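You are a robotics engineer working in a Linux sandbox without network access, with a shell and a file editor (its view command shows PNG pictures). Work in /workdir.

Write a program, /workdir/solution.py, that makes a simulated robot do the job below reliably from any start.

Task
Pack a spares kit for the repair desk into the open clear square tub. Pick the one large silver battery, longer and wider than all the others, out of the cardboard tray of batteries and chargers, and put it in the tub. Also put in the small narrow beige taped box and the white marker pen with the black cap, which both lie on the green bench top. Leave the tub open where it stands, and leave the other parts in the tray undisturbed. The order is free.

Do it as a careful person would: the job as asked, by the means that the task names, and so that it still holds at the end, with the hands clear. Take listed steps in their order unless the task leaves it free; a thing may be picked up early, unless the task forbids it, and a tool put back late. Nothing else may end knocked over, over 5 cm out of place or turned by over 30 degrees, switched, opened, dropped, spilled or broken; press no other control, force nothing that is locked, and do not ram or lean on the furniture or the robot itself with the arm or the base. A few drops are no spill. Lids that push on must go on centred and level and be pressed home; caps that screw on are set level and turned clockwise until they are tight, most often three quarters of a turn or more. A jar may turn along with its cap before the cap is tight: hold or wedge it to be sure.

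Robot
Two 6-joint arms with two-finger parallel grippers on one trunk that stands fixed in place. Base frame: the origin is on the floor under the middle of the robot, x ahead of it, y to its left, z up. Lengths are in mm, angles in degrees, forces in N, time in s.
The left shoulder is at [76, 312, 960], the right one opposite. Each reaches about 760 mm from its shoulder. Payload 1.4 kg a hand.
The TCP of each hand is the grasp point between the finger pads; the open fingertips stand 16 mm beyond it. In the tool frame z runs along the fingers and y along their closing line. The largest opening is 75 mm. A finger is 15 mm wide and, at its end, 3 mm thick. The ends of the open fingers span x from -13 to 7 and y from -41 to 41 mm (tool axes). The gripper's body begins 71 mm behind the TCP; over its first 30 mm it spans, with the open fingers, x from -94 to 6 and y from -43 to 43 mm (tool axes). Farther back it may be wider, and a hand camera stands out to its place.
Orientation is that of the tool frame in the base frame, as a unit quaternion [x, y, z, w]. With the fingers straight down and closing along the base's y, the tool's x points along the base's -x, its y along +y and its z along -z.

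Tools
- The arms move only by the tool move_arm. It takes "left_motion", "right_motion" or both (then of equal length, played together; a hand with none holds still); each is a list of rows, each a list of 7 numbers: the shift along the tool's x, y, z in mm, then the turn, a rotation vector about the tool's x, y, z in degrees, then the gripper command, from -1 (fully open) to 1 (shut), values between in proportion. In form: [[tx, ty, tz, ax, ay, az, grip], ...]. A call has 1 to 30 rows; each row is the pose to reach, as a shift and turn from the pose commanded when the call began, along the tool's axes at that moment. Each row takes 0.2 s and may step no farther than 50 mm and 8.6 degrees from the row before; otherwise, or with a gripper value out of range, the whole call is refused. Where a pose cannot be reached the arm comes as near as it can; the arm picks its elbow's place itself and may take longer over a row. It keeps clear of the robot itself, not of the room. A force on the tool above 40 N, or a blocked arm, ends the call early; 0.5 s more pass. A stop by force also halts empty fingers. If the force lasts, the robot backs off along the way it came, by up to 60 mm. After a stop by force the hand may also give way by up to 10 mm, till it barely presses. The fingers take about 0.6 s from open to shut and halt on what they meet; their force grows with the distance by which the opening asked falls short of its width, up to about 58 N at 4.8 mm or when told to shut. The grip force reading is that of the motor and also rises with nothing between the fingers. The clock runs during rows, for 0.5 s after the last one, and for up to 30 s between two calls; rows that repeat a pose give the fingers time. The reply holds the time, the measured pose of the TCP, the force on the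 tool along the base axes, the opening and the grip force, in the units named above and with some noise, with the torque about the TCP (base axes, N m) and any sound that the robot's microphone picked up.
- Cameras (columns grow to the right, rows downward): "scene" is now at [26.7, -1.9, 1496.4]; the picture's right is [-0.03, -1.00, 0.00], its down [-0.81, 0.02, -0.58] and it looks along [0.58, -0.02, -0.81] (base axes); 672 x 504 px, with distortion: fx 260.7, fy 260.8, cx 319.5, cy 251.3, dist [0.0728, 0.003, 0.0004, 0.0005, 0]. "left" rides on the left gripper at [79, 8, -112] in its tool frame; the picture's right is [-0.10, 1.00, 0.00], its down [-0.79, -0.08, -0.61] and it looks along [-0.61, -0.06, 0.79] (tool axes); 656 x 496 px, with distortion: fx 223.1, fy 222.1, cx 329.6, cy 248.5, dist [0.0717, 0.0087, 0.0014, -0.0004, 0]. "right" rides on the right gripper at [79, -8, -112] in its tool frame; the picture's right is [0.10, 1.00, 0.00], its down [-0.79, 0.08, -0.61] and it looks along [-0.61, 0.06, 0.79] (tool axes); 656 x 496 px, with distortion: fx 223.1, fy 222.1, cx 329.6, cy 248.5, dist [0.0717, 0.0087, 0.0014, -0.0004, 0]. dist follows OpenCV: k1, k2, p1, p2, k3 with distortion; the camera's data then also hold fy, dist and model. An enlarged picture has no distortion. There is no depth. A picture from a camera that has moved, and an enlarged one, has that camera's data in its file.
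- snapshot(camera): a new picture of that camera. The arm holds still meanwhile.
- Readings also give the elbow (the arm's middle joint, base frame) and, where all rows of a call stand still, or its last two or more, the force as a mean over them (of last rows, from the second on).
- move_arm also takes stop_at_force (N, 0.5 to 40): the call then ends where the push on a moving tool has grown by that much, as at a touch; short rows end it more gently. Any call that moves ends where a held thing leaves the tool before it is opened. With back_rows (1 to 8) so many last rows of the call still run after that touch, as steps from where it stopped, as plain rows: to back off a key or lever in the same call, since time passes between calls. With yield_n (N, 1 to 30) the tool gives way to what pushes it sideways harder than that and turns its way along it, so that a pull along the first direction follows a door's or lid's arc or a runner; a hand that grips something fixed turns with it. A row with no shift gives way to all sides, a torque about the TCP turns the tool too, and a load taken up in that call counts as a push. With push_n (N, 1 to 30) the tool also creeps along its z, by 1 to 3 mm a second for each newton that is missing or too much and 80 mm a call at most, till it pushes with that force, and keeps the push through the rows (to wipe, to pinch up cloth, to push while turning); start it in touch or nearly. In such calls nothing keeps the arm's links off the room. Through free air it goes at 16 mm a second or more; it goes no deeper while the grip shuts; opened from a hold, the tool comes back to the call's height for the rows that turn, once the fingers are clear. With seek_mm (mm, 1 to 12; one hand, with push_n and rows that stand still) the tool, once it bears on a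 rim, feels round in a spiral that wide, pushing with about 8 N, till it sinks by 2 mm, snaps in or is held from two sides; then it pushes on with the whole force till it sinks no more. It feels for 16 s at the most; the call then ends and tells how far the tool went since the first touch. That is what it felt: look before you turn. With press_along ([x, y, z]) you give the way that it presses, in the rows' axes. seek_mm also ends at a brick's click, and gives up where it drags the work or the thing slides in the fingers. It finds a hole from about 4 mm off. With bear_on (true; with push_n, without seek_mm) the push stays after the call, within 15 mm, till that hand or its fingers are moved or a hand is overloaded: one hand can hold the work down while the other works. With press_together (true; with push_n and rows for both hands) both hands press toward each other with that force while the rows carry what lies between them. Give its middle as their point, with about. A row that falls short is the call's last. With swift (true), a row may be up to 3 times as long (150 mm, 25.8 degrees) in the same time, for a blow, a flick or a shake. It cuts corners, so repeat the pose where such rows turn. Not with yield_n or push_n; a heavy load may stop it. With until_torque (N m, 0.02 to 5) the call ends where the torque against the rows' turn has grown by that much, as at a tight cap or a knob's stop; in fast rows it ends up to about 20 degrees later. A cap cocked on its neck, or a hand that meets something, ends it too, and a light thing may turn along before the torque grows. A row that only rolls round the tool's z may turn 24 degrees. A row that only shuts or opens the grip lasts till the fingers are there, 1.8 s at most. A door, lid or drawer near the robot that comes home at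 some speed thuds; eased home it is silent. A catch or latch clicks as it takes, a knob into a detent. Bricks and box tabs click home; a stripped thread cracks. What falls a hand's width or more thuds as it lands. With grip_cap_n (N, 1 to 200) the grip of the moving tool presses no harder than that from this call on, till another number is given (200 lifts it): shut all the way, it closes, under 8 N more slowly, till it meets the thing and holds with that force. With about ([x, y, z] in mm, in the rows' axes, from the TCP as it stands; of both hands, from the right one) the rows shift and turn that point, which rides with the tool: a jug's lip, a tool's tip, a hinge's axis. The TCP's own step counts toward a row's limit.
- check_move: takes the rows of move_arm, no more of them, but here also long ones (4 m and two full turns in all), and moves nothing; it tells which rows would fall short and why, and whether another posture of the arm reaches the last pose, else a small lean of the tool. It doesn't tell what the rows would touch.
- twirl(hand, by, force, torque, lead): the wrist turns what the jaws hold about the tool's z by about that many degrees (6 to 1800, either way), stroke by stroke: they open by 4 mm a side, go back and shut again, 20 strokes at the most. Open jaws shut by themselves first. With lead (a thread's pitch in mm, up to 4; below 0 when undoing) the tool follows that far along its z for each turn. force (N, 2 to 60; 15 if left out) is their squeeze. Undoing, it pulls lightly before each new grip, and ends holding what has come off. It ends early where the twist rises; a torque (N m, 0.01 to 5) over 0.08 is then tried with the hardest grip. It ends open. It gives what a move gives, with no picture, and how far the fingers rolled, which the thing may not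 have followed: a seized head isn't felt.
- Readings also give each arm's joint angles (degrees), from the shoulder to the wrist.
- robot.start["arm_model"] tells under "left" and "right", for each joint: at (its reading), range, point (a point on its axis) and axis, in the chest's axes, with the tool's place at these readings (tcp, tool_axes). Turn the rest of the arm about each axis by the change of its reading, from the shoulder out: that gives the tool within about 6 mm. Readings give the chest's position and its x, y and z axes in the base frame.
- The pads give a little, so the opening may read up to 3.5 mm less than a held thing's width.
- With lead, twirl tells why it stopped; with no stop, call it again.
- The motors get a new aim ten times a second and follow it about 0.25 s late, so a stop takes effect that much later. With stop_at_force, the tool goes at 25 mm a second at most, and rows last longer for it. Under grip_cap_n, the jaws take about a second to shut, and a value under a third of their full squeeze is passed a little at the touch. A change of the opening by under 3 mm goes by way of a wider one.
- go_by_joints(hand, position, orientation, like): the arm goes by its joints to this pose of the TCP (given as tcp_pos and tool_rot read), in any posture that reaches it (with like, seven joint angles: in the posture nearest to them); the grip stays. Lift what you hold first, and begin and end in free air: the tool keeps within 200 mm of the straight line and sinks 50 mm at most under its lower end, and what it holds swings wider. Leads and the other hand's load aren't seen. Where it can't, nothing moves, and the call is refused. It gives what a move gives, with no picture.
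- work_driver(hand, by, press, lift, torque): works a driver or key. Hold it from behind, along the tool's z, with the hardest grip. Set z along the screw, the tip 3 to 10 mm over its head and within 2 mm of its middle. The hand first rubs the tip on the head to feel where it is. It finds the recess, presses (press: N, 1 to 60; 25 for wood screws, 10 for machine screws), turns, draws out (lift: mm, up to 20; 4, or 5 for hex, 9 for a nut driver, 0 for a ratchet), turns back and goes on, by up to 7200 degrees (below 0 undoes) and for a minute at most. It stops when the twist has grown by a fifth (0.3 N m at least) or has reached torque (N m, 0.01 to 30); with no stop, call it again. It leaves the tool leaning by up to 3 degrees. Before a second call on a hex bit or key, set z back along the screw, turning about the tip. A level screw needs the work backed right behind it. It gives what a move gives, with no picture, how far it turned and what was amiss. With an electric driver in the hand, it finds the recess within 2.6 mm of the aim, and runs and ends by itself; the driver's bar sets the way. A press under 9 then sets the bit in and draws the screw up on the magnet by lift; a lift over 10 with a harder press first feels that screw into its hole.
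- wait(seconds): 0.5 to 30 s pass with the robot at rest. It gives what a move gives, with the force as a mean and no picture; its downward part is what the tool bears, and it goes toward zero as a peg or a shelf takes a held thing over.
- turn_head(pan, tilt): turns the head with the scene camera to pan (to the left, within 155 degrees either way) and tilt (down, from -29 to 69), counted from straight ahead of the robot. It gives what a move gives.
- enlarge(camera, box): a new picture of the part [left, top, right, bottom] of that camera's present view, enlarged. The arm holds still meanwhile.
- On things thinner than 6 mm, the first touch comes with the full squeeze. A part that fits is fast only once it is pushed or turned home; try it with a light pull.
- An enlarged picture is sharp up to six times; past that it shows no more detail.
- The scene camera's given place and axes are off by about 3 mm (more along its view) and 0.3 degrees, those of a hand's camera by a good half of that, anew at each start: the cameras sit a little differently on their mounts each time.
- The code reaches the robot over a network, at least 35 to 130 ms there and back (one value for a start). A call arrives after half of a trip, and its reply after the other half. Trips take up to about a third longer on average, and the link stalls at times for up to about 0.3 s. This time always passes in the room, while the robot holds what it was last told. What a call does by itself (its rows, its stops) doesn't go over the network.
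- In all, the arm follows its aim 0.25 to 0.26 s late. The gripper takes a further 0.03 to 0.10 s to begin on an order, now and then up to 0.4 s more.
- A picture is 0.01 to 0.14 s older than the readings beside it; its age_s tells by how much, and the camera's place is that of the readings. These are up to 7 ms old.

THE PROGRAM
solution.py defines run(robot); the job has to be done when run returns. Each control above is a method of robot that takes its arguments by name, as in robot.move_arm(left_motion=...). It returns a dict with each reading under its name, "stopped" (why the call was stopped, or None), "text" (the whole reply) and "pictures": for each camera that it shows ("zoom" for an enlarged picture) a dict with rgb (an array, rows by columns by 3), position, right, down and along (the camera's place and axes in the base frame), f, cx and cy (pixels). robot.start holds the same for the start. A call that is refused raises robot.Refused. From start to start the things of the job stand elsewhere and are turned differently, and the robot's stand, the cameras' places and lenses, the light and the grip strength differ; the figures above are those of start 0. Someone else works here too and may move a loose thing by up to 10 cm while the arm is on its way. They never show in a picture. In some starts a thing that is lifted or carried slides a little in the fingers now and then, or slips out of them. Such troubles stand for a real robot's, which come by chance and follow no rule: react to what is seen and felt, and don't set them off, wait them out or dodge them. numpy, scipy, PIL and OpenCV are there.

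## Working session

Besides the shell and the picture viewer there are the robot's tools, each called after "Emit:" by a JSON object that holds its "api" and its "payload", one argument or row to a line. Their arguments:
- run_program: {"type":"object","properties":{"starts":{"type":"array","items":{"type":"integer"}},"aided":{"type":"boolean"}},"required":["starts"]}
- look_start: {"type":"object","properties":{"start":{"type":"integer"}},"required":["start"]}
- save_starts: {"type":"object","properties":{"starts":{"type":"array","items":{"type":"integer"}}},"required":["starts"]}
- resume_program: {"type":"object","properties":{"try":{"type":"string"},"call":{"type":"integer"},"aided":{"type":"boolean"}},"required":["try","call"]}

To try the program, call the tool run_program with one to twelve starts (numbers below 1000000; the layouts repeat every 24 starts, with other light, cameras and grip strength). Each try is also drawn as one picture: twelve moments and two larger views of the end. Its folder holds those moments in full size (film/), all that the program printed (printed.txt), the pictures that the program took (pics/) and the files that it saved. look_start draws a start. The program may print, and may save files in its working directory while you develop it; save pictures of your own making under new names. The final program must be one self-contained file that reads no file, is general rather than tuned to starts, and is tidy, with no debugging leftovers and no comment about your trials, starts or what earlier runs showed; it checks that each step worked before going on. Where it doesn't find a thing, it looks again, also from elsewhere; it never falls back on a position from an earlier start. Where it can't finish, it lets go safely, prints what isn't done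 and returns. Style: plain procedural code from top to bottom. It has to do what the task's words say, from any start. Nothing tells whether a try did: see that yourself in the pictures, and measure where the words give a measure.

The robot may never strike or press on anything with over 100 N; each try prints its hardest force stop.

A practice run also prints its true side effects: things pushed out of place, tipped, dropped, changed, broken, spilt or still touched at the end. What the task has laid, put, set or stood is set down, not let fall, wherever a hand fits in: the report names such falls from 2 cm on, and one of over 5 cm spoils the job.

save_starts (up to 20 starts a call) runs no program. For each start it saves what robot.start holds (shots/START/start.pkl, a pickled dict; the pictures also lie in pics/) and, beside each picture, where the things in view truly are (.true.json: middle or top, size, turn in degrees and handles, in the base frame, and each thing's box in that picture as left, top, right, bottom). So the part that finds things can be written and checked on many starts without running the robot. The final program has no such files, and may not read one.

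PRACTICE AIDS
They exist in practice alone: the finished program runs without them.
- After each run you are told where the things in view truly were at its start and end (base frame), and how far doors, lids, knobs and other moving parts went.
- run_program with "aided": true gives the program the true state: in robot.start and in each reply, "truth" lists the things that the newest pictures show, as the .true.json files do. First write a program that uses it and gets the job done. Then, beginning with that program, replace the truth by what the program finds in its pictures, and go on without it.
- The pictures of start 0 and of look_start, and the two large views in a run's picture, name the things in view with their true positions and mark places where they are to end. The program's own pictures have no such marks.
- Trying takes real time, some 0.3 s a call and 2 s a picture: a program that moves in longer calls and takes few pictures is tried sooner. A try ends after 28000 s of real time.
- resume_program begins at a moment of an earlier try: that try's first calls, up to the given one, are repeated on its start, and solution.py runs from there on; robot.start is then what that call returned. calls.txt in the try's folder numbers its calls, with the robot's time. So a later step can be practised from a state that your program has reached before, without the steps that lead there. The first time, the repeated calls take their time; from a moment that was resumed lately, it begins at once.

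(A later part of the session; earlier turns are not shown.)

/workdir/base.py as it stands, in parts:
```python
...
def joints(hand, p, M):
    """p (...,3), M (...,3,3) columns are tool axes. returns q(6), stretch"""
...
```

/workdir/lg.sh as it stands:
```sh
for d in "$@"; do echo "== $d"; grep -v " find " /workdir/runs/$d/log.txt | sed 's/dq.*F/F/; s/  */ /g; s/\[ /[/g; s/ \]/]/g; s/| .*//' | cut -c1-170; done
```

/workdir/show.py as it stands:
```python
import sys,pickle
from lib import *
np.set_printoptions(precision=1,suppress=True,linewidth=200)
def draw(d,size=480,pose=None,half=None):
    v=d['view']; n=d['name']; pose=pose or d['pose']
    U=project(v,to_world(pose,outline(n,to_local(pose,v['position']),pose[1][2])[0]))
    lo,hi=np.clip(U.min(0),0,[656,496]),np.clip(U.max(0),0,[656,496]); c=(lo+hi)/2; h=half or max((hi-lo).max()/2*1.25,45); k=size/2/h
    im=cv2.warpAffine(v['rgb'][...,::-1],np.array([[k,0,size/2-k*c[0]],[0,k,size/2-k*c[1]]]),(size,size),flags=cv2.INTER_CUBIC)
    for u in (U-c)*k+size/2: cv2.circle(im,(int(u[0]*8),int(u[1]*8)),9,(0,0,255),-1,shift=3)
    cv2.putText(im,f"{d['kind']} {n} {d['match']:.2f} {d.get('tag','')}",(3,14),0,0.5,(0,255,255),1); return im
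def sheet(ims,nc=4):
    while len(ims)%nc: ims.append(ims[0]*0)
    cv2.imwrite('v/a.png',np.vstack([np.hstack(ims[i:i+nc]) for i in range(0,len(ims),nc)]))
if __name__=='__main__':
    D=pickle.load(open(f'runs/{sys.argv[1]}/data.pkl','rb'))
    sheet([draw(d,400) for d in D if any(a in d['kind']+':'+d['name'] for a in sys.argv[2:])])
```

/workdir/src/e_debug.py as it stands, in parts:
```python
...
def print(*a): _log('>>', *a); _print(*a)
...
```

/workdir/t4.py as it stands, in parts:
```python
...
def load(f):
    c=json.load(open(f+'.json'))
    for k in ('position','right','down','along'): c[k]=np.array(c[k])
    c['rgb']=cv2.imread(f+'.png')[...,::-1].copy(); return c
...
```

Emit:
{"api": "run_program", "payload": {
  "starts": [17,16,8],
  "aided": true
}}

```text
start 17: the program ran to its end; ended at 369 s after 153 calls; force stops 0; side effects: none; picture: runs/010_start17/film.png
truly, at the start (base frame, mm): large battery middle [620.0, 355.0, 731.0], turned -92.0 degrees; clear kit tub middle [686.0, -16.0, 770.0], turned -102.0 degrees; narrow taped box middle [522.0, -159.0, 740.0], turned 72.0 degrees; marker pen middle [460.0, 44.0, 729.0], turned 156.0 degrees; kit leaflet middle [407.0, 478.0, 753.0], its own corners [[437.0, 520.0, 752.0], [383.0, 524.0, 752.0], [377.0, 436.0, 752.0], [431.0, 432.0, 753.0]], 100% lying open; folded leaflet middle [407.0, 469.0, 752.0], turned -178.0 degrees; folded leaflet middle [408.0, 467.0, 749.0], turned 179.0 degrees; folded leaflet middle [408.0, 472.0, 740.0], turned 177.0 degrees; fitting guide middle [437.0, 468.0, 756.0], its own corners [[491.0, 518.0, 734.0], [378.0, 517.0, 759.0], [380.0, 417.0, 764.0], [495.0, 419.0, 739.0]], 100% lying open; folded leaflet middle [409.0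, 470.0, 732.0], turned 179.0 degrees; folded leaflet middle [408.0, 469.0, 728.0], turned 178.0 degrees; small battery middle [410.0, 336.0, 750.0], turned 140.0 degrees; small battery middle [421.0, 350.0, 743.0], turned 77.0 degrees; small battery middle [455.0, 340.0, 744.0], turned 0.0 degrees; usb charger middle [491.0, 429.0, 758.0], turned -150.0 degrees; small battery middle [417.0, 349.0, 735.0], turned 108.0 degrees
truly, at the end (base frame, mm): large battery middle [653.0, 358.0, 728.0], turned -81.0 degrees; clear kit tub middle [686.0, -16.0, 770.0], turned -102.0 degrees; narrow taped box middle [522.0, -159.0, 740.0], turned 72.0 degrees; marker pen middle [460.0, 44.0, 729.0], turned 156.0 degrees; kit leaflet middle [409.0, 482.0, 753.0], its own corners [[443.0, 521.0, 751.0], [390.0, 530.0, 752.0], [375.0, 443.0, 752.0], [429.0, 434.0, 753.0]], 100% lying open; fitting guide middle [436.0, 467.0, 753.0], its own corners [[491.0, 519.0, 736.0], [374.0, 513.0, 752.0], [380.0, 414.0, 761.0], [495.0, 419.0, 739.0]], 100% lying open; usb charger middle [491.0, 429.0, 758.0], turned -149.0 degrees; small battery middle [410.0, 335.0, 750.0], turned 141.0 degrees; small battery middle [421.0, 350.0, 743.0], turned 78.0 degrees; usb charger middle [481.0, 419.0, 737.0], turned -63.0 degrees; usb charger middle [492.0, 427.0, 748.0], turned -155.0 degrees; usb charger middle [489.0, 457.0, 729.0], turned -99.0 degrees; small battery middle [418.0, 349.0, 735.0], turned 109.0 degrees; usb charger middle [505.0, 469.0, 742.0], turned -175.0 degrees; small battery middle [457.0, 340.0, 743.0], turned 1.0 degrees; usb charger middle [512.0, 515.0, 729.0], turned -164.0 degrees
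stopped in row 10 (left hand): the held thing left the tool; the commanded pose is now the measured one
the battery is not between the fingers
the battery is not between the fingers
the fingers did not get down round the battery
the fingers did not get down round the battery
the fingers did not get down round the battery
the fingers did not get down round the battery

start 16: the program ran to its end; ended at 277 s after 122 calls; force stops 0; side effects: none; picture: runs/010_start16/film.png
truly, at the start (base frame, mm): large battery middle [620.0, 355.0, 731.0], turned -92.0 degrees; clear kit tub middle [672.0, -14.0, 770.0], turned -21.0 degrees; narrow taped box middle [571.0, -280.0, 740.0], turned 7.0 degrees; marker pen middle [487.0, 29.0, 729.0], turned -34.0 degrees; kit leaflet middle [407.0, 478.0, 753.0], its own corners [[437.0, 520.0, 752.0], [383.0, 524.0, 752.0], [377.0, 436.0, 752.0], [431.0, 432.0, 753.0]], 100% lying open; folded leaflet middle [407.0, 469.0, 752.0], turned -178.0 degrees; folded leaflet middle [408.0, 467.0, 749.0], turned 179.0 degrees; folded leaflet middle [407.0, 471.0, 743.0], turned -177.0 degrees; folded leaflet middle [408.0, 472.0, 740.0], turned 177.0 degrees; folded leaflet middle [407.0, 471.0, 738.0], turned 176.0 degrees; fitting guide middle [437.0, 468.0, 756.0], its own corners [[491.0, 518.0, 734.0], [378.0, 517.0, 759.0], [380.0, 417.0, 764.0], [495.0, 419.0, 739.0]], 100% lying open; folded leaflet middle [409.0, 470.0, 732.0], turned 179.0 degrees; folded leaflet middle [407.0, 471.0, 729.0], turned -178.0 degrees; folded leaflet middle [408.0, 469.0, 728.0], turned 178.0 degrees; small battery middle [410.0, 336.0, 750.0], turned 140.0 degrees; small battery middle [421.0, 350.0, 743.0], turned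 77.0 degrees
truly, at the end (base frame, mm): large battery middle [692.0, -15.0, 728.0], turned -23.0 degrees; clear kit tub middle [672.0, -14.0, 770.0], turned -21.0 degrees; narrow taped box middle [689.0, -25.0, 753.0], turned 59.0 degrees; marker pen middle [680.0, 4.0, 782.0], turned -23.0 degrees; fitting guide middle [437.0, 468.0, 755.0], its own corners [[491.0, 518.0, 734.0], [377.0, 517.0, 759.0], [380.0, 417.0, 764.0], [495.0, 419.0, 739.0]], 100% lying open; usb charger middle [491.0, 429.0, 758.0], turned -150.0 degrees; small battery middle [410.0, 336.0, 750.0], turned 140.0 degrees; small battery middle [421.0, 350.0, 743.0], turned 77.0 degrees; usb charger middle [480.0, 419.0, 737.0], turned -64.0 degrees; usb charger middle [492.0, 427.0, 749.0], turned -155.0 degrees; usb charger middle [504.0, 467.0, 742.0], turned -178.0 degrees; small battery middle [417.0, 349.0, 735.0], turned 108.0 degrees; small battery middle [455.0, 340.0, 744.0], turned 0.0 degrees; usb charger middle [511.0, 515.0, 729.0], turned -164.0 degrees; usb charger middle [524.0, 497.0, 740.0], turned -170.0 degrees; usb charger middle [492.0, 393.0, 743.0], turned -150.0 degrees
truly, parts that move: ring-marked carton tongue turns from 18 (shut) to 108 (open) degrees: 100 at the start, 100 to 100 on the way, 100 at the end; ring-marked carton seam-side flap turns from 0 (shut) to 120 (open) degrees: 92 at the start, 92 to 92 on the way, 92 at the end; dot-marked carton bottom plain-side flap turns from 0 (shut) to 120 (open) degrees: 89.9 at the start, 89.9 to 89.9 on the way, 89.9 at the end; ring-marked carton lid turns from 0 (shut) to 150 (open) degrees: 88 at the start, 88 to 88 on the way, 88 at the end; dot-marked carton bottom tongue turns from 18 (shut) to 108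 (open) degrees: 108 at the start, 108 to 108 on the way, 108 at the end; ring-marked carton plain-side flap turns from 0 (shut) to 120 (open) degrees: 92 at the start, 92 to 92 on the way, 92 at the end; dot-marked carton bottom lid turns from 0 (shut) to 150 (open) degrees: 90 at the start, 90 to 90 on the way, 90 at the end; dot-marked carton bottom seam-side flap turns from 0 (shut) to 120 (open) degrees: 90 at the start, 90 to 90 on the way, 90 at the end

start 8: the program ran to its end; ended at 353 s after 146 calls; force stops 0; side effects: none; picture: runs/010_start8/film.png
truly, at the start (base frame, mm): large battery middle [620.0, 356.0, 731.0], turned -92.0 degrees; clear kit tub middle [654.0, -54.0, 770.0], turned 96.0 degrees; narrow taped box middle [484.0, -268.0, 740.0], turned 140.0 degrees; marker pen middle [465.0, -29.0, 729.0], turned -141.0 degrees; kit leaflet middle [407.0, 478.0, 753.0], its own corners [[436.0, 520.0, 752.0], [383.0, 524.0, 752.0], [377.0, 436.0, 752.0], [431.0, 433.0, 753.0]], 100% lying open; folded leaflet middle [407.0, 469.0, 752.0], turned -178.0 degrees; folded leaflet middle [408.0, 467.0, 749.0], turned 179.0 degrees; folded leaflet middle [408.0, 472.0, 740.0], turned 177.0 degrees; fitting guide middle [437.0, 468.0, 756.0], its own corners [[491.0, 519.0, 734.0], [377.0, 517.0, 759.0], [379.0, 417.0, 764.0], [494.0, 419.0, 739.0]], 100% lying open; folded leaflet middle [408.0, 470.0, 732.0], turned 179.0 degrees; folded leaflet middle [408.0, 469.0, 728.0], turned 178.0 degrees; small battery middle [410.0, 336.0, 750.0], turned 140.0 degrees; small battery middle [421.0, 351.0, 743.0], turned 77.0 degrees; small battery middle [455.0, 340.0, 744.0], turned 0.0 degrees; usb charger middle [490.0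, 429.0, 758.0], turned -150.0 degrees; small battery middle [417.0, 349.0, 735.0], turned 108.0 degrees
truly, at the end (base frame, mm): large battery middle [657.0, 358.0, 728.0], turned -83.0 degrees; clear kit tub middle [654.0, -54.0, 770.0], turned 96.0 degrees; narrow taped box middle [484.0, -268.0, 740.0], turned 140.0 degrees; marker pen middle [465.0, -29.0, 729.0], turned -141.0 degrees; kit leaflet middle [409.0, 479.0, 753.0], its own corners [[440.0, 521.0, 751.0], [386.0, 525.0, 752.0], [379.0, 437.0, 753.0], [433.0, 433.0, 753.0]], 100% lying open; fitting guide middle [437.0, 468.0, 754.0], its own corners [[492.0, 519.0, 735.0], [376.0, 516.0, 753.0], [379.0, 416.0, 763.0], [494.0, 419.0, 739.0]], 100% lying open; usb charger middle [490.0, 429.0, 758.0], turned -149.0 degrees; small battery middle [409.0, 336.0, 750.0], turned 141.0 degrees; small battery middle [421.0, 351.0, 743.0], turned 77.0 degrees; usb charger middle [480.0, 419.0, 737.0], turned -63.0 degrees; usb charger middle [492.0, 427.0, 748.0], turned -155.0 degrees; usb charger middle [488.0, 458.0, 729.0], turned -99.0 degrees; small battery middle [417.0, 349.0, 735.0], turned 108.0 degrees; small battery middle [456.0, 341.0, 743.0], turned 1.0 degrees; usb charger middle [504.0, 469.0, 742.0], turned -175.0 degrees; usb charger middle [511.0, 515.0, 729.0], turned -164.0 degrees
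the battery is not between the fingers
the battery is not between the fingers
the fingers did not get down round the battery
the fingers did not get down round the battery
the fingers did not get down round the battery
the fingers did not get down round the battery
the fingers did not get down round the battery
```

```bash
cd /workdir && sh lg.sh 010_start17 | sed 's/ d \[.*//' | sed -n 6,52p; sh lg.sh 010_start8 | sed 's/ d \[.*//' | sed -n 6,18p;  sh lg.sh 010_start16 | sed 's/ d \[.*//' | grep "PLAN\|truth\|open" | sed -n 5,20p; ls runs/010_start17/pics | head -12 | tr '\n' ' '
```

```text
PLAN battery left -1 12 [-10.6 7. -10.9] [11.1 11. -6.8 -14.1 54. -0.]
 locate battery 0.82 cost 5.2 err [-4.9 -10.1 -9.2 -2.3 2. 3.9]
 #12 mv [610.7 351.3 794.5] miss [-1.4 0.7 -2.6] F [-0.5, -0.1, 1.6] w 44.9
 locate battery 0.88 cost 1.6 err [-6.4 -13.6 -7.6 -2.5 2. 3.4]
 #15 mv [611.4 353.8 768.7] miss [7.2 1.8 4.9] F [-1.4, -0.9, 2.2] w 44.9
 locate battery 0.88 cost 0.3 err [-7. -13.5 -6.8 -2.3 2.1 3.5]
 #18 mv [611.7 354.2 742.3] miss [0.1 0.7 0.9] F [-0.9, 0.2, 1.4] w 44.9
 truth 19 large battery [618. 356. 731. -94. 3.]
 #19 open 0 -> 29.0 31.7 tool [610.8 354.4 739.2]
 inhand battery 0.88 [9.3 0. 9.2] -> [11.6 0.1 9.8] [-0.8 0.3 1.]
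 !! 21 move_arm stopped in row 10 (left hand): the held thing left the tool; the commanded pose is now the measured one 
 truth 21 large battery [621. 356. 731. -91. 3.]
>> stopped in row 10 (left hand): the held thing left the tool; the commanded pose is now the measured one
 #23 mv [611.8 353.3 866.1] miss [-7.1 0.1 -5.3] F [3.5, 1.5, -1.2] w 0.0
PLAN battery left -1 10 [-10.8 7.6 -10.7] [8.5 10.6 -9. -12.8 52.4 -0.2]
 locate battery 0.78 cost 1.6 err [-6.4 -14.2 -15.3 -1.7 1.8 5.1]
 #37 mv [610.5 351. 793.8] miss [-1.1 0.7 -2.8] F [-2.6, -1.0, 1.0] w 44.9
 locate battery 0.82 cost 1.8 err [-6.8 -17.1 -12.3 -1.7 1.7 4.7]
 #40 mv [610.8 352.4 767.2] miss [-1. 0.9 -1.9] F [-8.3, -1.4, -0.6] w 44.9
 locate battery 0.88 cost 1.2 err [-7.5 -16.7 -10.2 -1.4 1.6 4.5]
 #43 mv [611.6 352.8 740.1] miss [0.5 0.5 4.6] F [-5.3, -0.3, 1.3] w 44.9
 truth 44 large battery [629. 356. 729. -86. 1.]
 #44 open 0 -> 0.0 15.5 tool [612.4 353.3 744.2]
>> the battery is not between the fingers
 #46 mv [612.4 353.3 865.3] miss [-13. -2.5 1.2] F [2.1, 0.3, -1.7] w 0.0
PLAN battery left -1 20 [-10.9 19.1 -14.3] [4.9 7.1 -10.6 -12.3 51.8 0.]
 locate battery 0.85 cost 0.4 err [-8.4 -17.9 -10.8 -0.5 1.7 3.6]
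 #60 mv [616.8 351.5 794.5] miss [-1.2 -0.5 -2.9] F [0.7, -0.3, 1.7] w 45.5
 locate battery 0.87 cost 2.0 err [-8.9 -19. -6.4 -0.4 1.5 3.5]
 #63 mv [617.1 351.2 767.2] miss [-3. 0.2 -5.2] F [-3.4, -0.9, 1.9] w 45.5
 locate battery 0.87 cost 0.2 err [-9.3 -18.4 -5.4 -0.3 1.5 3.6]
 #66 mv [617.4 351. 740.5] miss [1. -0.6 2.4] F [-9.1, -1.3, 2.3] w 45.5
 truth 67 large battery [652. 359. 728. -81. 0.]
 #67 open 0 -> 0.0 33.6 tool [624.6 349.8 745.5]
>> the battery is not between the fingers
 #69 mv [624.6 349.8 869.2] miss [-6.1 -0.3 1.4] F [7.2, 0.8, 0.4] w 0.0
PLAN battery left 1 222 [-21.4 -4.2 16.9] [-0.5 28.5 3.6 -27.2 48.9 10.2]
 locate battery 0.84 cost 0.5 err [-9.2 -14.1 -7. 0.9 1. 3.3]
 #82 mv [633.1 381.5 795.1] miss [5. 2.9 9.1] F [-7.2, -1.5, 1.3] w 45.2
 locate battery 0.87 cost 0.8 err [-9.3 -11.9 -7.3 1.2 0.6 2.9]
 #85 mv [633.2 380.6 770.7] miss [13.2 5.1 17.8] F [4.6, 2.0, 4.7] w 45.5
 locate battery 0.89 cost 0.4 err [-9.2 -11.6 -6.3 1.1 0.5 2.6]
 #88 mv [633.7 380.2 744.4] miss [14.4 5.9 44.2] F [1.4, 1.4, 9.3] w 45.2
>> the fingers did not get down round the battery
 #90 mv [648.2 386.1 871.2] miss [-22.6 -3.8 -8.] F [7.5, 1.3, -0.8] w 45.2
PLAN battery left 1 211 [-20.5 -3.2 17.1] [-6.5 1.3 3.9 -8.8 50.6 -11.9]
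 locate battery 0.85 cost 0.3 err [-10.2 -11.8 -8.7 0.5 0.4 2.8]
PLAN battery left -1 6 [-12. 3.4 -9.8] [7.7 -19.3 -14.8 20.3 43.5 -34.9]
 locate battery 0.73 cost 0.7 err [-0.8 3.1 -1.6 1.1 0.4 2.6]
 #12 mv [619.4 361.5 792.1] miss [-2.6 1.2 -3.] F [-3.8, -1.3, 0.7] w 44.7
 locate battery 0.79 cost 0.6 err [-1.6 0.3 -1. 0.7 0.6 2.3]
 #15 mv [619.6 362.8 766.] miss [-3.2 0.1 -4.1] F [-5.9, 0.0, 0.7] w 44.7
 locate battery 0.84 cost 5.2 err [-1.5 -4.8 -3.5 0.6 0.6 2.3]
 #18 mv [619.7 367.3 742.6] miss [0.5 0.6 2.5] F [-7.7, -1.7, 1.3] w 44.7
 truth 19 large battery [640. 357. 728. -83. 0.]
 #19 open 0 -> 0.0 36.3 tool [620.9 367.8 745.5]
>> the battery is not between the fingers
 #21 mv [620.9 367.8 865.2] miss [-15.6 -3.1 0.] F [4.8, 0.4, -1.0] w 0.0
PLAN battery left 1 60 [-13.7 0.5 17.8] [-0.6 -6. 0.3 5.3 49. -16.3]
 locate battery 0.90 cost 1.5 err [-0.5 2.1 -8.2 2.4 -0. 2.]
PLAN battery left -1 -6 [-6.3 9.1 -10.1] [18.2 3.5 -22.8 -30.5 52. 11.9]
 truth 19 large battery [622. 355. 731. -92. 3.]
 #19 open 0 -> 28.2 30.8 tool [620.1 367.3 741.3]
 truth 21 large battery [598. 352. 853. -92. 3.]
 truth 23 large battery [580. 36. 878. -33. 16.]
 truth 26 large battery [696. -11. 871. -26. 41.]
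 truth 29 large battery [702. -21. 815. -23. 42.]
 truth 31 large battery [699. -19. 775. -23. 42.]
 truth 33 large battery [705. -22. 762. -23. 43.]
 truth 35 large battery [689. -16. 728. -23. 0.]
 #35 open 37.0 -> 37.1 0.0 tool [678. -16.5 766.7]
PLAN box right -1 -5 [-6.7 40.1 2.] [12.4 -6.5 -11.6 69.5 45. -21.3]
 truth 57 narrow taped box [571. -282. 740. 7. 0.]
 #57 open 0 -> 48.3 29.7 tool [572.6 -275.8 746.8]
 truth 59 narrow taped box [569. -282. 859. 7. 1.]
 truth 61 narrow taped box [564. -105. 879. 77. 17.]
000_left.json 000_left.png 000_right.json 000_right.png 000_scene.json 000_scene.png 004_scene.json 004_scene.png 005_zoom.json 005_zoom.png 006_zoom.json 006_zoom.png 
```

```bash
cd /workdir && python3 - <<'E'
from show import *
ims=[]
for r,ks in (('010_start17',(0,2,3,4)),('010_start8',(0,1,2)),('010_start16',(3,))):
    D=[d for d in pickle.load(open(f'runs/{r}/data.pkl','rb')) if d['kind']!='find']
    ims+=[draw(D[k],400) for k in ks]
sheet(ims)
import glob
J=sum((pickle.load(open(f,'rb')) for f in glob.glob('runs/010*/joints.pkl')),[])
for j in range(6):
    out=[]
    for sg in (-1,1):
        e=[(d['aim']-d['read'])[j] for d in J if d['z']>760 and len(d['path'])==6 and sg*(d['path'][-1]-d['path'][-3])[j]>0.4]
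        out.append(f'{sg} n{len(e)} {np.percentile(e,[15,50,85]).round(2).tolist() if e else 0}')
    print(j+1,*out)
E
```

```text
1 -1 n5 [-0.33, -0.26, -0.17] 1 n0 0
2 -1 n19 [-1.39, -0.98, -0.65] 1 n50 [0.4, 0.86, 2.34]
3 -1 n28 [-0.71, 0.49, 1.26] 1 n21 [-0.27, 0.34, 1.19]
4 -1 n42 [-0.93, -0.33, 0.27] 1 n26 [-0.39, 0.11, 0.74]
5 -1 n10 [-0.55, -0.47, -0.33] 1 n6 [0.32, 0.51, 1.23]
6 -1 n5 [-0.52, -0.33, -0.29] 1 n2 [0.44, 0.46, 0.48]
```

View /workdir/v/a.png

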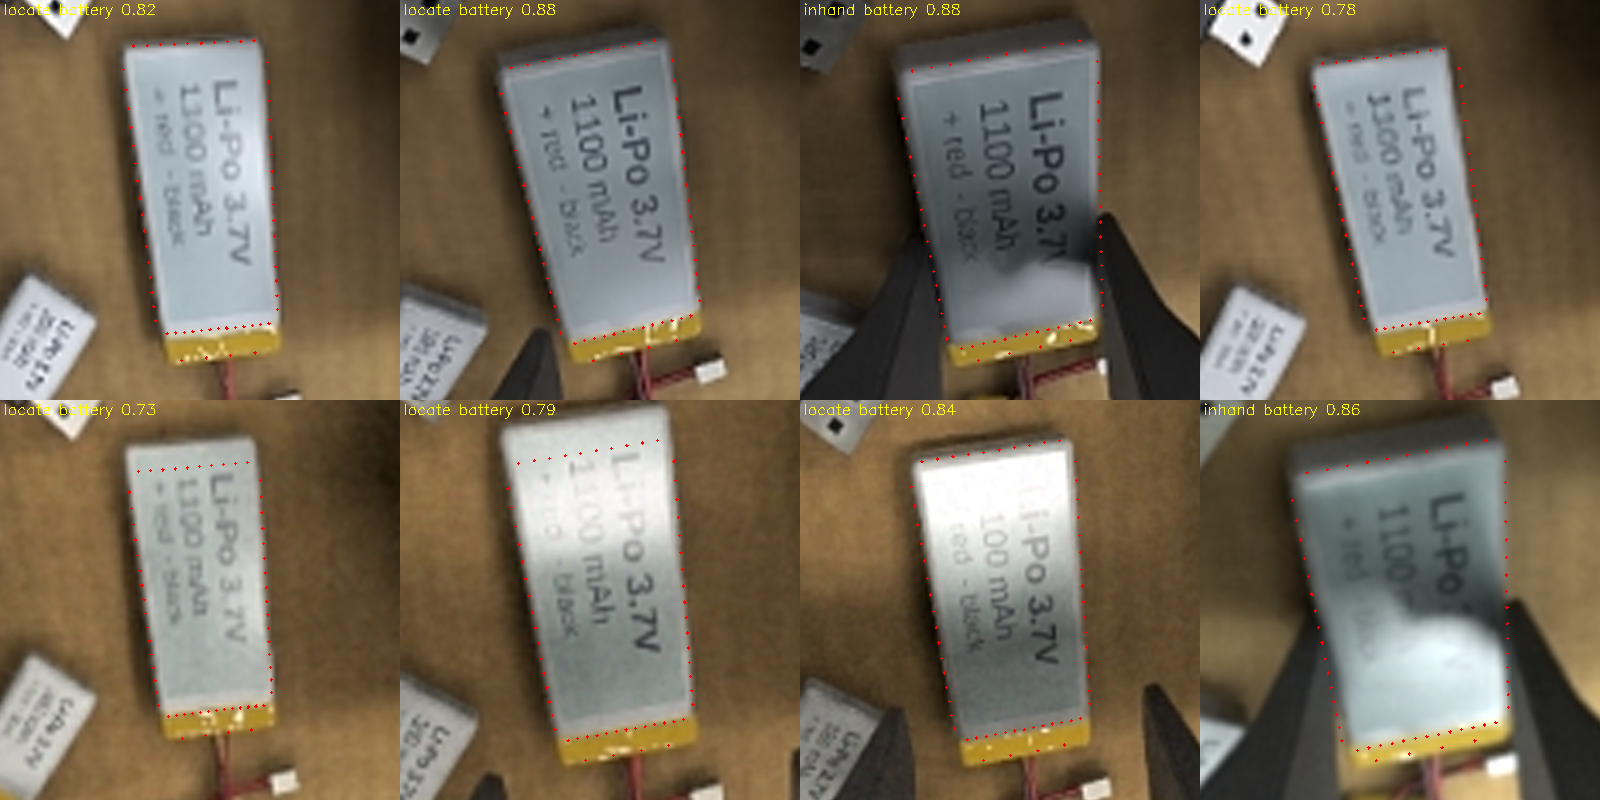

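```bash
cd /workdir; ls; ls runs; cat build.sh; cat src/a_head.py
```

```text
base.py
build.sh
fits.pkl
lg.sh
lib.py
lib_old.py
mk.py
mont.py
p1.py
p2.py
pics
runs
shots
show.py
solution.py
src
start0
summ.py
t1.py
t10.py
t11.py
t2.py
t3.py
t4.py
t5.py
t6.py
t7.py
t8.py
t9.py
v
002_start0
003_start0
004_start1
004_start2
005_start11
005_start14
005_start17
005_start3
005_start4
005_start6
006_start0
007_start0
008_start0
009_start0
009_start1
010_start16
010_start17
010_start8
cd /workdir; cat src/a_head.py src/b_see.py src/c_plan.py src/d_act.py > lib.py; if [ "$1" = final ]; then cp lib.py solution.py; else cat lib.py src/e_debug.py > solution.py; fi; python3 -c "import solution"
"""Packs the large battery, the taped box and the marker pen into the clear tub.

Lengths are in mm and angles in degrees. A pose is (position, matrix whose columns are the axes).
The scene camera finds the things, the hand cameras correct the arms' errors close up, and a
search over grips and tilts finds a way of setting each thing down that the arm can reach.
"""
import cv2
import numpy as np
from scipy import ndimage
from scipy.optimize import least_squares
from scipy.spatial.transform import Rotation

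BENCH_Z = 720.0
TRAY_FLOOR_Z = 724.0
TUB_FLOOR_Z = 726.0
HEAP_TOP_Z = 762.0
TRAVEL_Z = 842.0
UP = np.array([0.0, 0.0, 1.0])
FINGERS_DOWN = np.diag([-1.0, 1.0, -1.0])

# Half sizes. A thing's x axis is its long one: toward the battery's lead and the pen's cap.
HALF = {
    "battery": np.array([30.3, 14.5, 4.5]),
    "box": np.array([42.5, 25.0, 20.0]),
    "pen": np.array([67.5, 9.0, 9.0]),
    "tub": np.array([88.0, 81.0, 50.0]),
    "tray": np.array([235.0, 212.0, 36.0]),
    "bin": np.array([80.0, 99.0, 38.0]),
}
KIT = ("battery", "box", "pen")
FINGER_ROOM = {"battery": 16.0, "box": 24.0, "pen": 22.0}
RELEASE_ROOM = 8.0
GRIP_DEPTH = 26.0
GRIP_FORCE = 35.0
GOOD_MATCH = {"battery": 0.72, "box": 0.62, "pen": 0.62, "tub": 0.32, "tray": 0.55, "bin": 0.5}
HEADINGS = {
    "battery": np.arange(0, 360, 5.0),
    "box": np.arange(0, 180, 4.0),
    "pen": np.arange(0, 360, 4.0),
    "tub": np.arange(0, 180, 3.0),
    "tray": np.arange(-12, 12.1, 1.0),
    "bin": np.arange(-20, 20.1, 2.0),
}

SIDE = {"left": 1, "right": -1}
JOINT_LOW = np.array([-140.0, -80.0, 14.0, -84.0, 8.0, -113.0])
JOINT_HIGH = np.array([165.0, 112.0, 170.0, 85.0, 172.0, 113.0])
JOINT_LAG = np.array([0.2, 0.7, 0.9, 0.7, 0.25, 0.35])
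STRETCH_LIMIT = 508.5

# Mixes of log red, green and blue in which the edges of the things stand out.
WARM, RED, BLUE, DARK, YELLOW, COOL, PALE = range(7)
CHANNELS = np.array([[1, -1, 0], [1, 0, 0], [0, 0, 1], [0, -1, 0], [1, 0, -1], [-1, 0, 1]], np.float32)


# ---------------------------------------------------------------- geometry

def turn(vector):
    return Rotation.from_rotvec(vector, degrees=True).as_matrix()


def turn_vector(matrix):
    return Rotation.from_matrix(matrix).as_rotvec(degrees=True)


def euler(order, angles):
    return Rotation.from_euler(order, angles, degrees=True).as_matrix()


def unit(v):
    return v / (np.linalg.norm(v, axis=-1, keepdims=True) + 1e-9)


def heading(pose):
    return np.degrees(np.arctan2(pose[1][1, 0], pose[1][0, 0]))


def to_world(pose, points):
    """Points given in the frame of one pose, or of a whole batch of poses, in the base frame."""
    return points @ np.swapaxes(pose[1], -1, -2) + pose[0][..., None, :]


def to_local(pose, points):
    return (points - pose[0]) @ pose[1]


def chain(a, b):
    return a[0] + (a[1] @ b[0][..., None])[..., 0], a[1] @ b[1]


def inverse(pose):
    back = np.swapaxes(pose[1], -1, -2)
    return -(back @ pose[0][..., None])[..., 0], back


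def nudged(pose, change):
    """The pose shifted by change[:3] and turned about its own origin by change[3:]."""
    return pose[0] + change[..., :3], turn(change[..., 3:]) @ pose[1]


def lifted(pose, height):
    return pose[0] + np.multiply.outer(height, UP), pose[1]


def polyline(corners, step):
    corners = np.array(corners, float)
    parts = [np.linspace(a, b, max(1, int(np.ceil(np.linalg.norm(b - a) / step))), endpoint=False)
             for a, b in zip(corners, corners[1:])]
    return np.vstack(parts + [corners[-1:]])


def box_corners(half):
    return np.array([[x, y, z] for x in (-1, 1) for y in (-1, 1) for z in (-1, 1)]) * half


def search(cost, start, spread, count, rounds):
    """Cross-entropy search. cost rates a batch of vectors; returns the least cost and its vector."""
    random = np.random.default_rng(0)
    mean = best = np.array(start, float)
    covariance = np.diag(np.square(spread, dtype=float))
    for _ in range(rounds):
        root = np.linalg.cholesky(covariance + 1e-9 * np.eye(len(mean)))
        tries = mean + random.standard_normal((count, len(mean))) @ root.T
        tries[0] = best
        costs = cost(tries)
        elite = tries[np.argsort(costs)[:count // 7]]
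        covariance = 0.3 * covariance + 0.7 * (elite - mean).T @ (elite - mean) / len(elite)
        mean, best = elite.mean(0), elite[0]
    return costs.min(), best


# ---------------------------------------------------------------- arm kinematics

def arm_base(hand):
    return np.array([60.0, 300.0 * SIDE[hand], 960.0])


def joints_for(hand, pose):
    """The six joint angles for tool poses, and the distance from the shoulder to the wrist."""
    x, z = pose[1][..., 0], pose[1][..., 2]
    wrist = pose[0] - 44.0 * x - 166.35 * z - arm_base(hand)
    swing = np.arctan2(wrist[..., 1], wrist[..., 0])
    out = np.stack([np.cos(swing), np.sin(swing), 0 * swing], -1)
    pitch = np.arctan2((z * out).sum(-1), z[..., 2]) % (2 * np.pi)
    ahead = np.hypot(wrist[..., 0], wrist[..., 1]) - 20.0 - 74.0 * np.sin(pitch)
    above = wrist[..., 2] - 74.0 * np.cos(pitch)
    stretch = np.hypot(ahead, above)
    bend = np.arccos(np.clip((stretch ** 2 - 264.0 ** 2 - 252.25 ** 2) / (2 * 264.0 * 252.25), -1, 1))
    shoulder = np.arctan2(ahead, above) - np.arctan2(252.25 * np.sin(bend), 264.0 + 252.25 * np.cos(bend))
    elbow = bend + np.radians(13.76)
    sideways = np.arcsin(np.clip((z * np.cross(UP, out)).sum(-1), -1, 1))
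    unrolled = out * np.cos(pitch)[..., None] - UP * np.sin(pitch)[..., None]
    roll = np.arctan2((np.cross(unrolled, x) * z).sum(-1), (unrolled * x).sum(-1))
    side = SIDE[hand]
    angles = [-side * swing, shoulder, elbow, pitch - shoulder - elbow, np.pi / 2 + side * sideways, -side * roll]
    return np.degrees(np.stack(angles, -1)), stretch


def pose_for(hand, joints):
    swing, shoulder, elbow, wrist, sideways, roll = np.radians(joints)
    side = SIDE[hand]
    out = np.array([np.cos(swing), -side * np.sin(swing), 0.0])
    pitch = shoulder + elbow + wrist
    slopes = np.array([shoulder, shoulder + elbow - np.radians(13.76), pitch, pitch + np.pi / 2])
    upper, fore, link, unrolled = np.outer(np.sin(slopes), out) + np.outer(np.cos(slopes), UP)
    z = link * np.sin(sideways) - side * np.cross(UP, out) * np.cos(sideways)
    x = turn(-side * np.degrees(roll) * z) @ unrolled
    position = arm_base(hand) + 20.0 * out + 264.0 * upper + 252.25 * fore + 74.0 * link + 44.0 * x + 166.35 * z
    return position, np.stack([x, np.cross(z, x), z], 1)


def overreach(hand, pose):
    """Zero for tool poses that the arm takes with some room to spare, else how far off they are."""
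    joints, stretch = joints_for(hand, pose)
    beyond = np.maximum(np.maximum(JOINT_LOW - joints, joints - JOINT_HIGH), 0).sum(-1)
    return np.maximum(stretch - STRETCH_LIMIT, 0) + beyond


def within_reach(hand, pose):
    """The pose drawn back toward the shoulder, where the arm is too short for it."""
    for _ in range(2):
        excess = np.maximum(joints_for(hand, pose)[1] - STRETCH_LIMIT - 2, 0)
        pose = pose[0] - excess[..., None] * unit((pose[0] - arm_base(hand)) * [1, 1, 0]), pose[1]
    return pose
```

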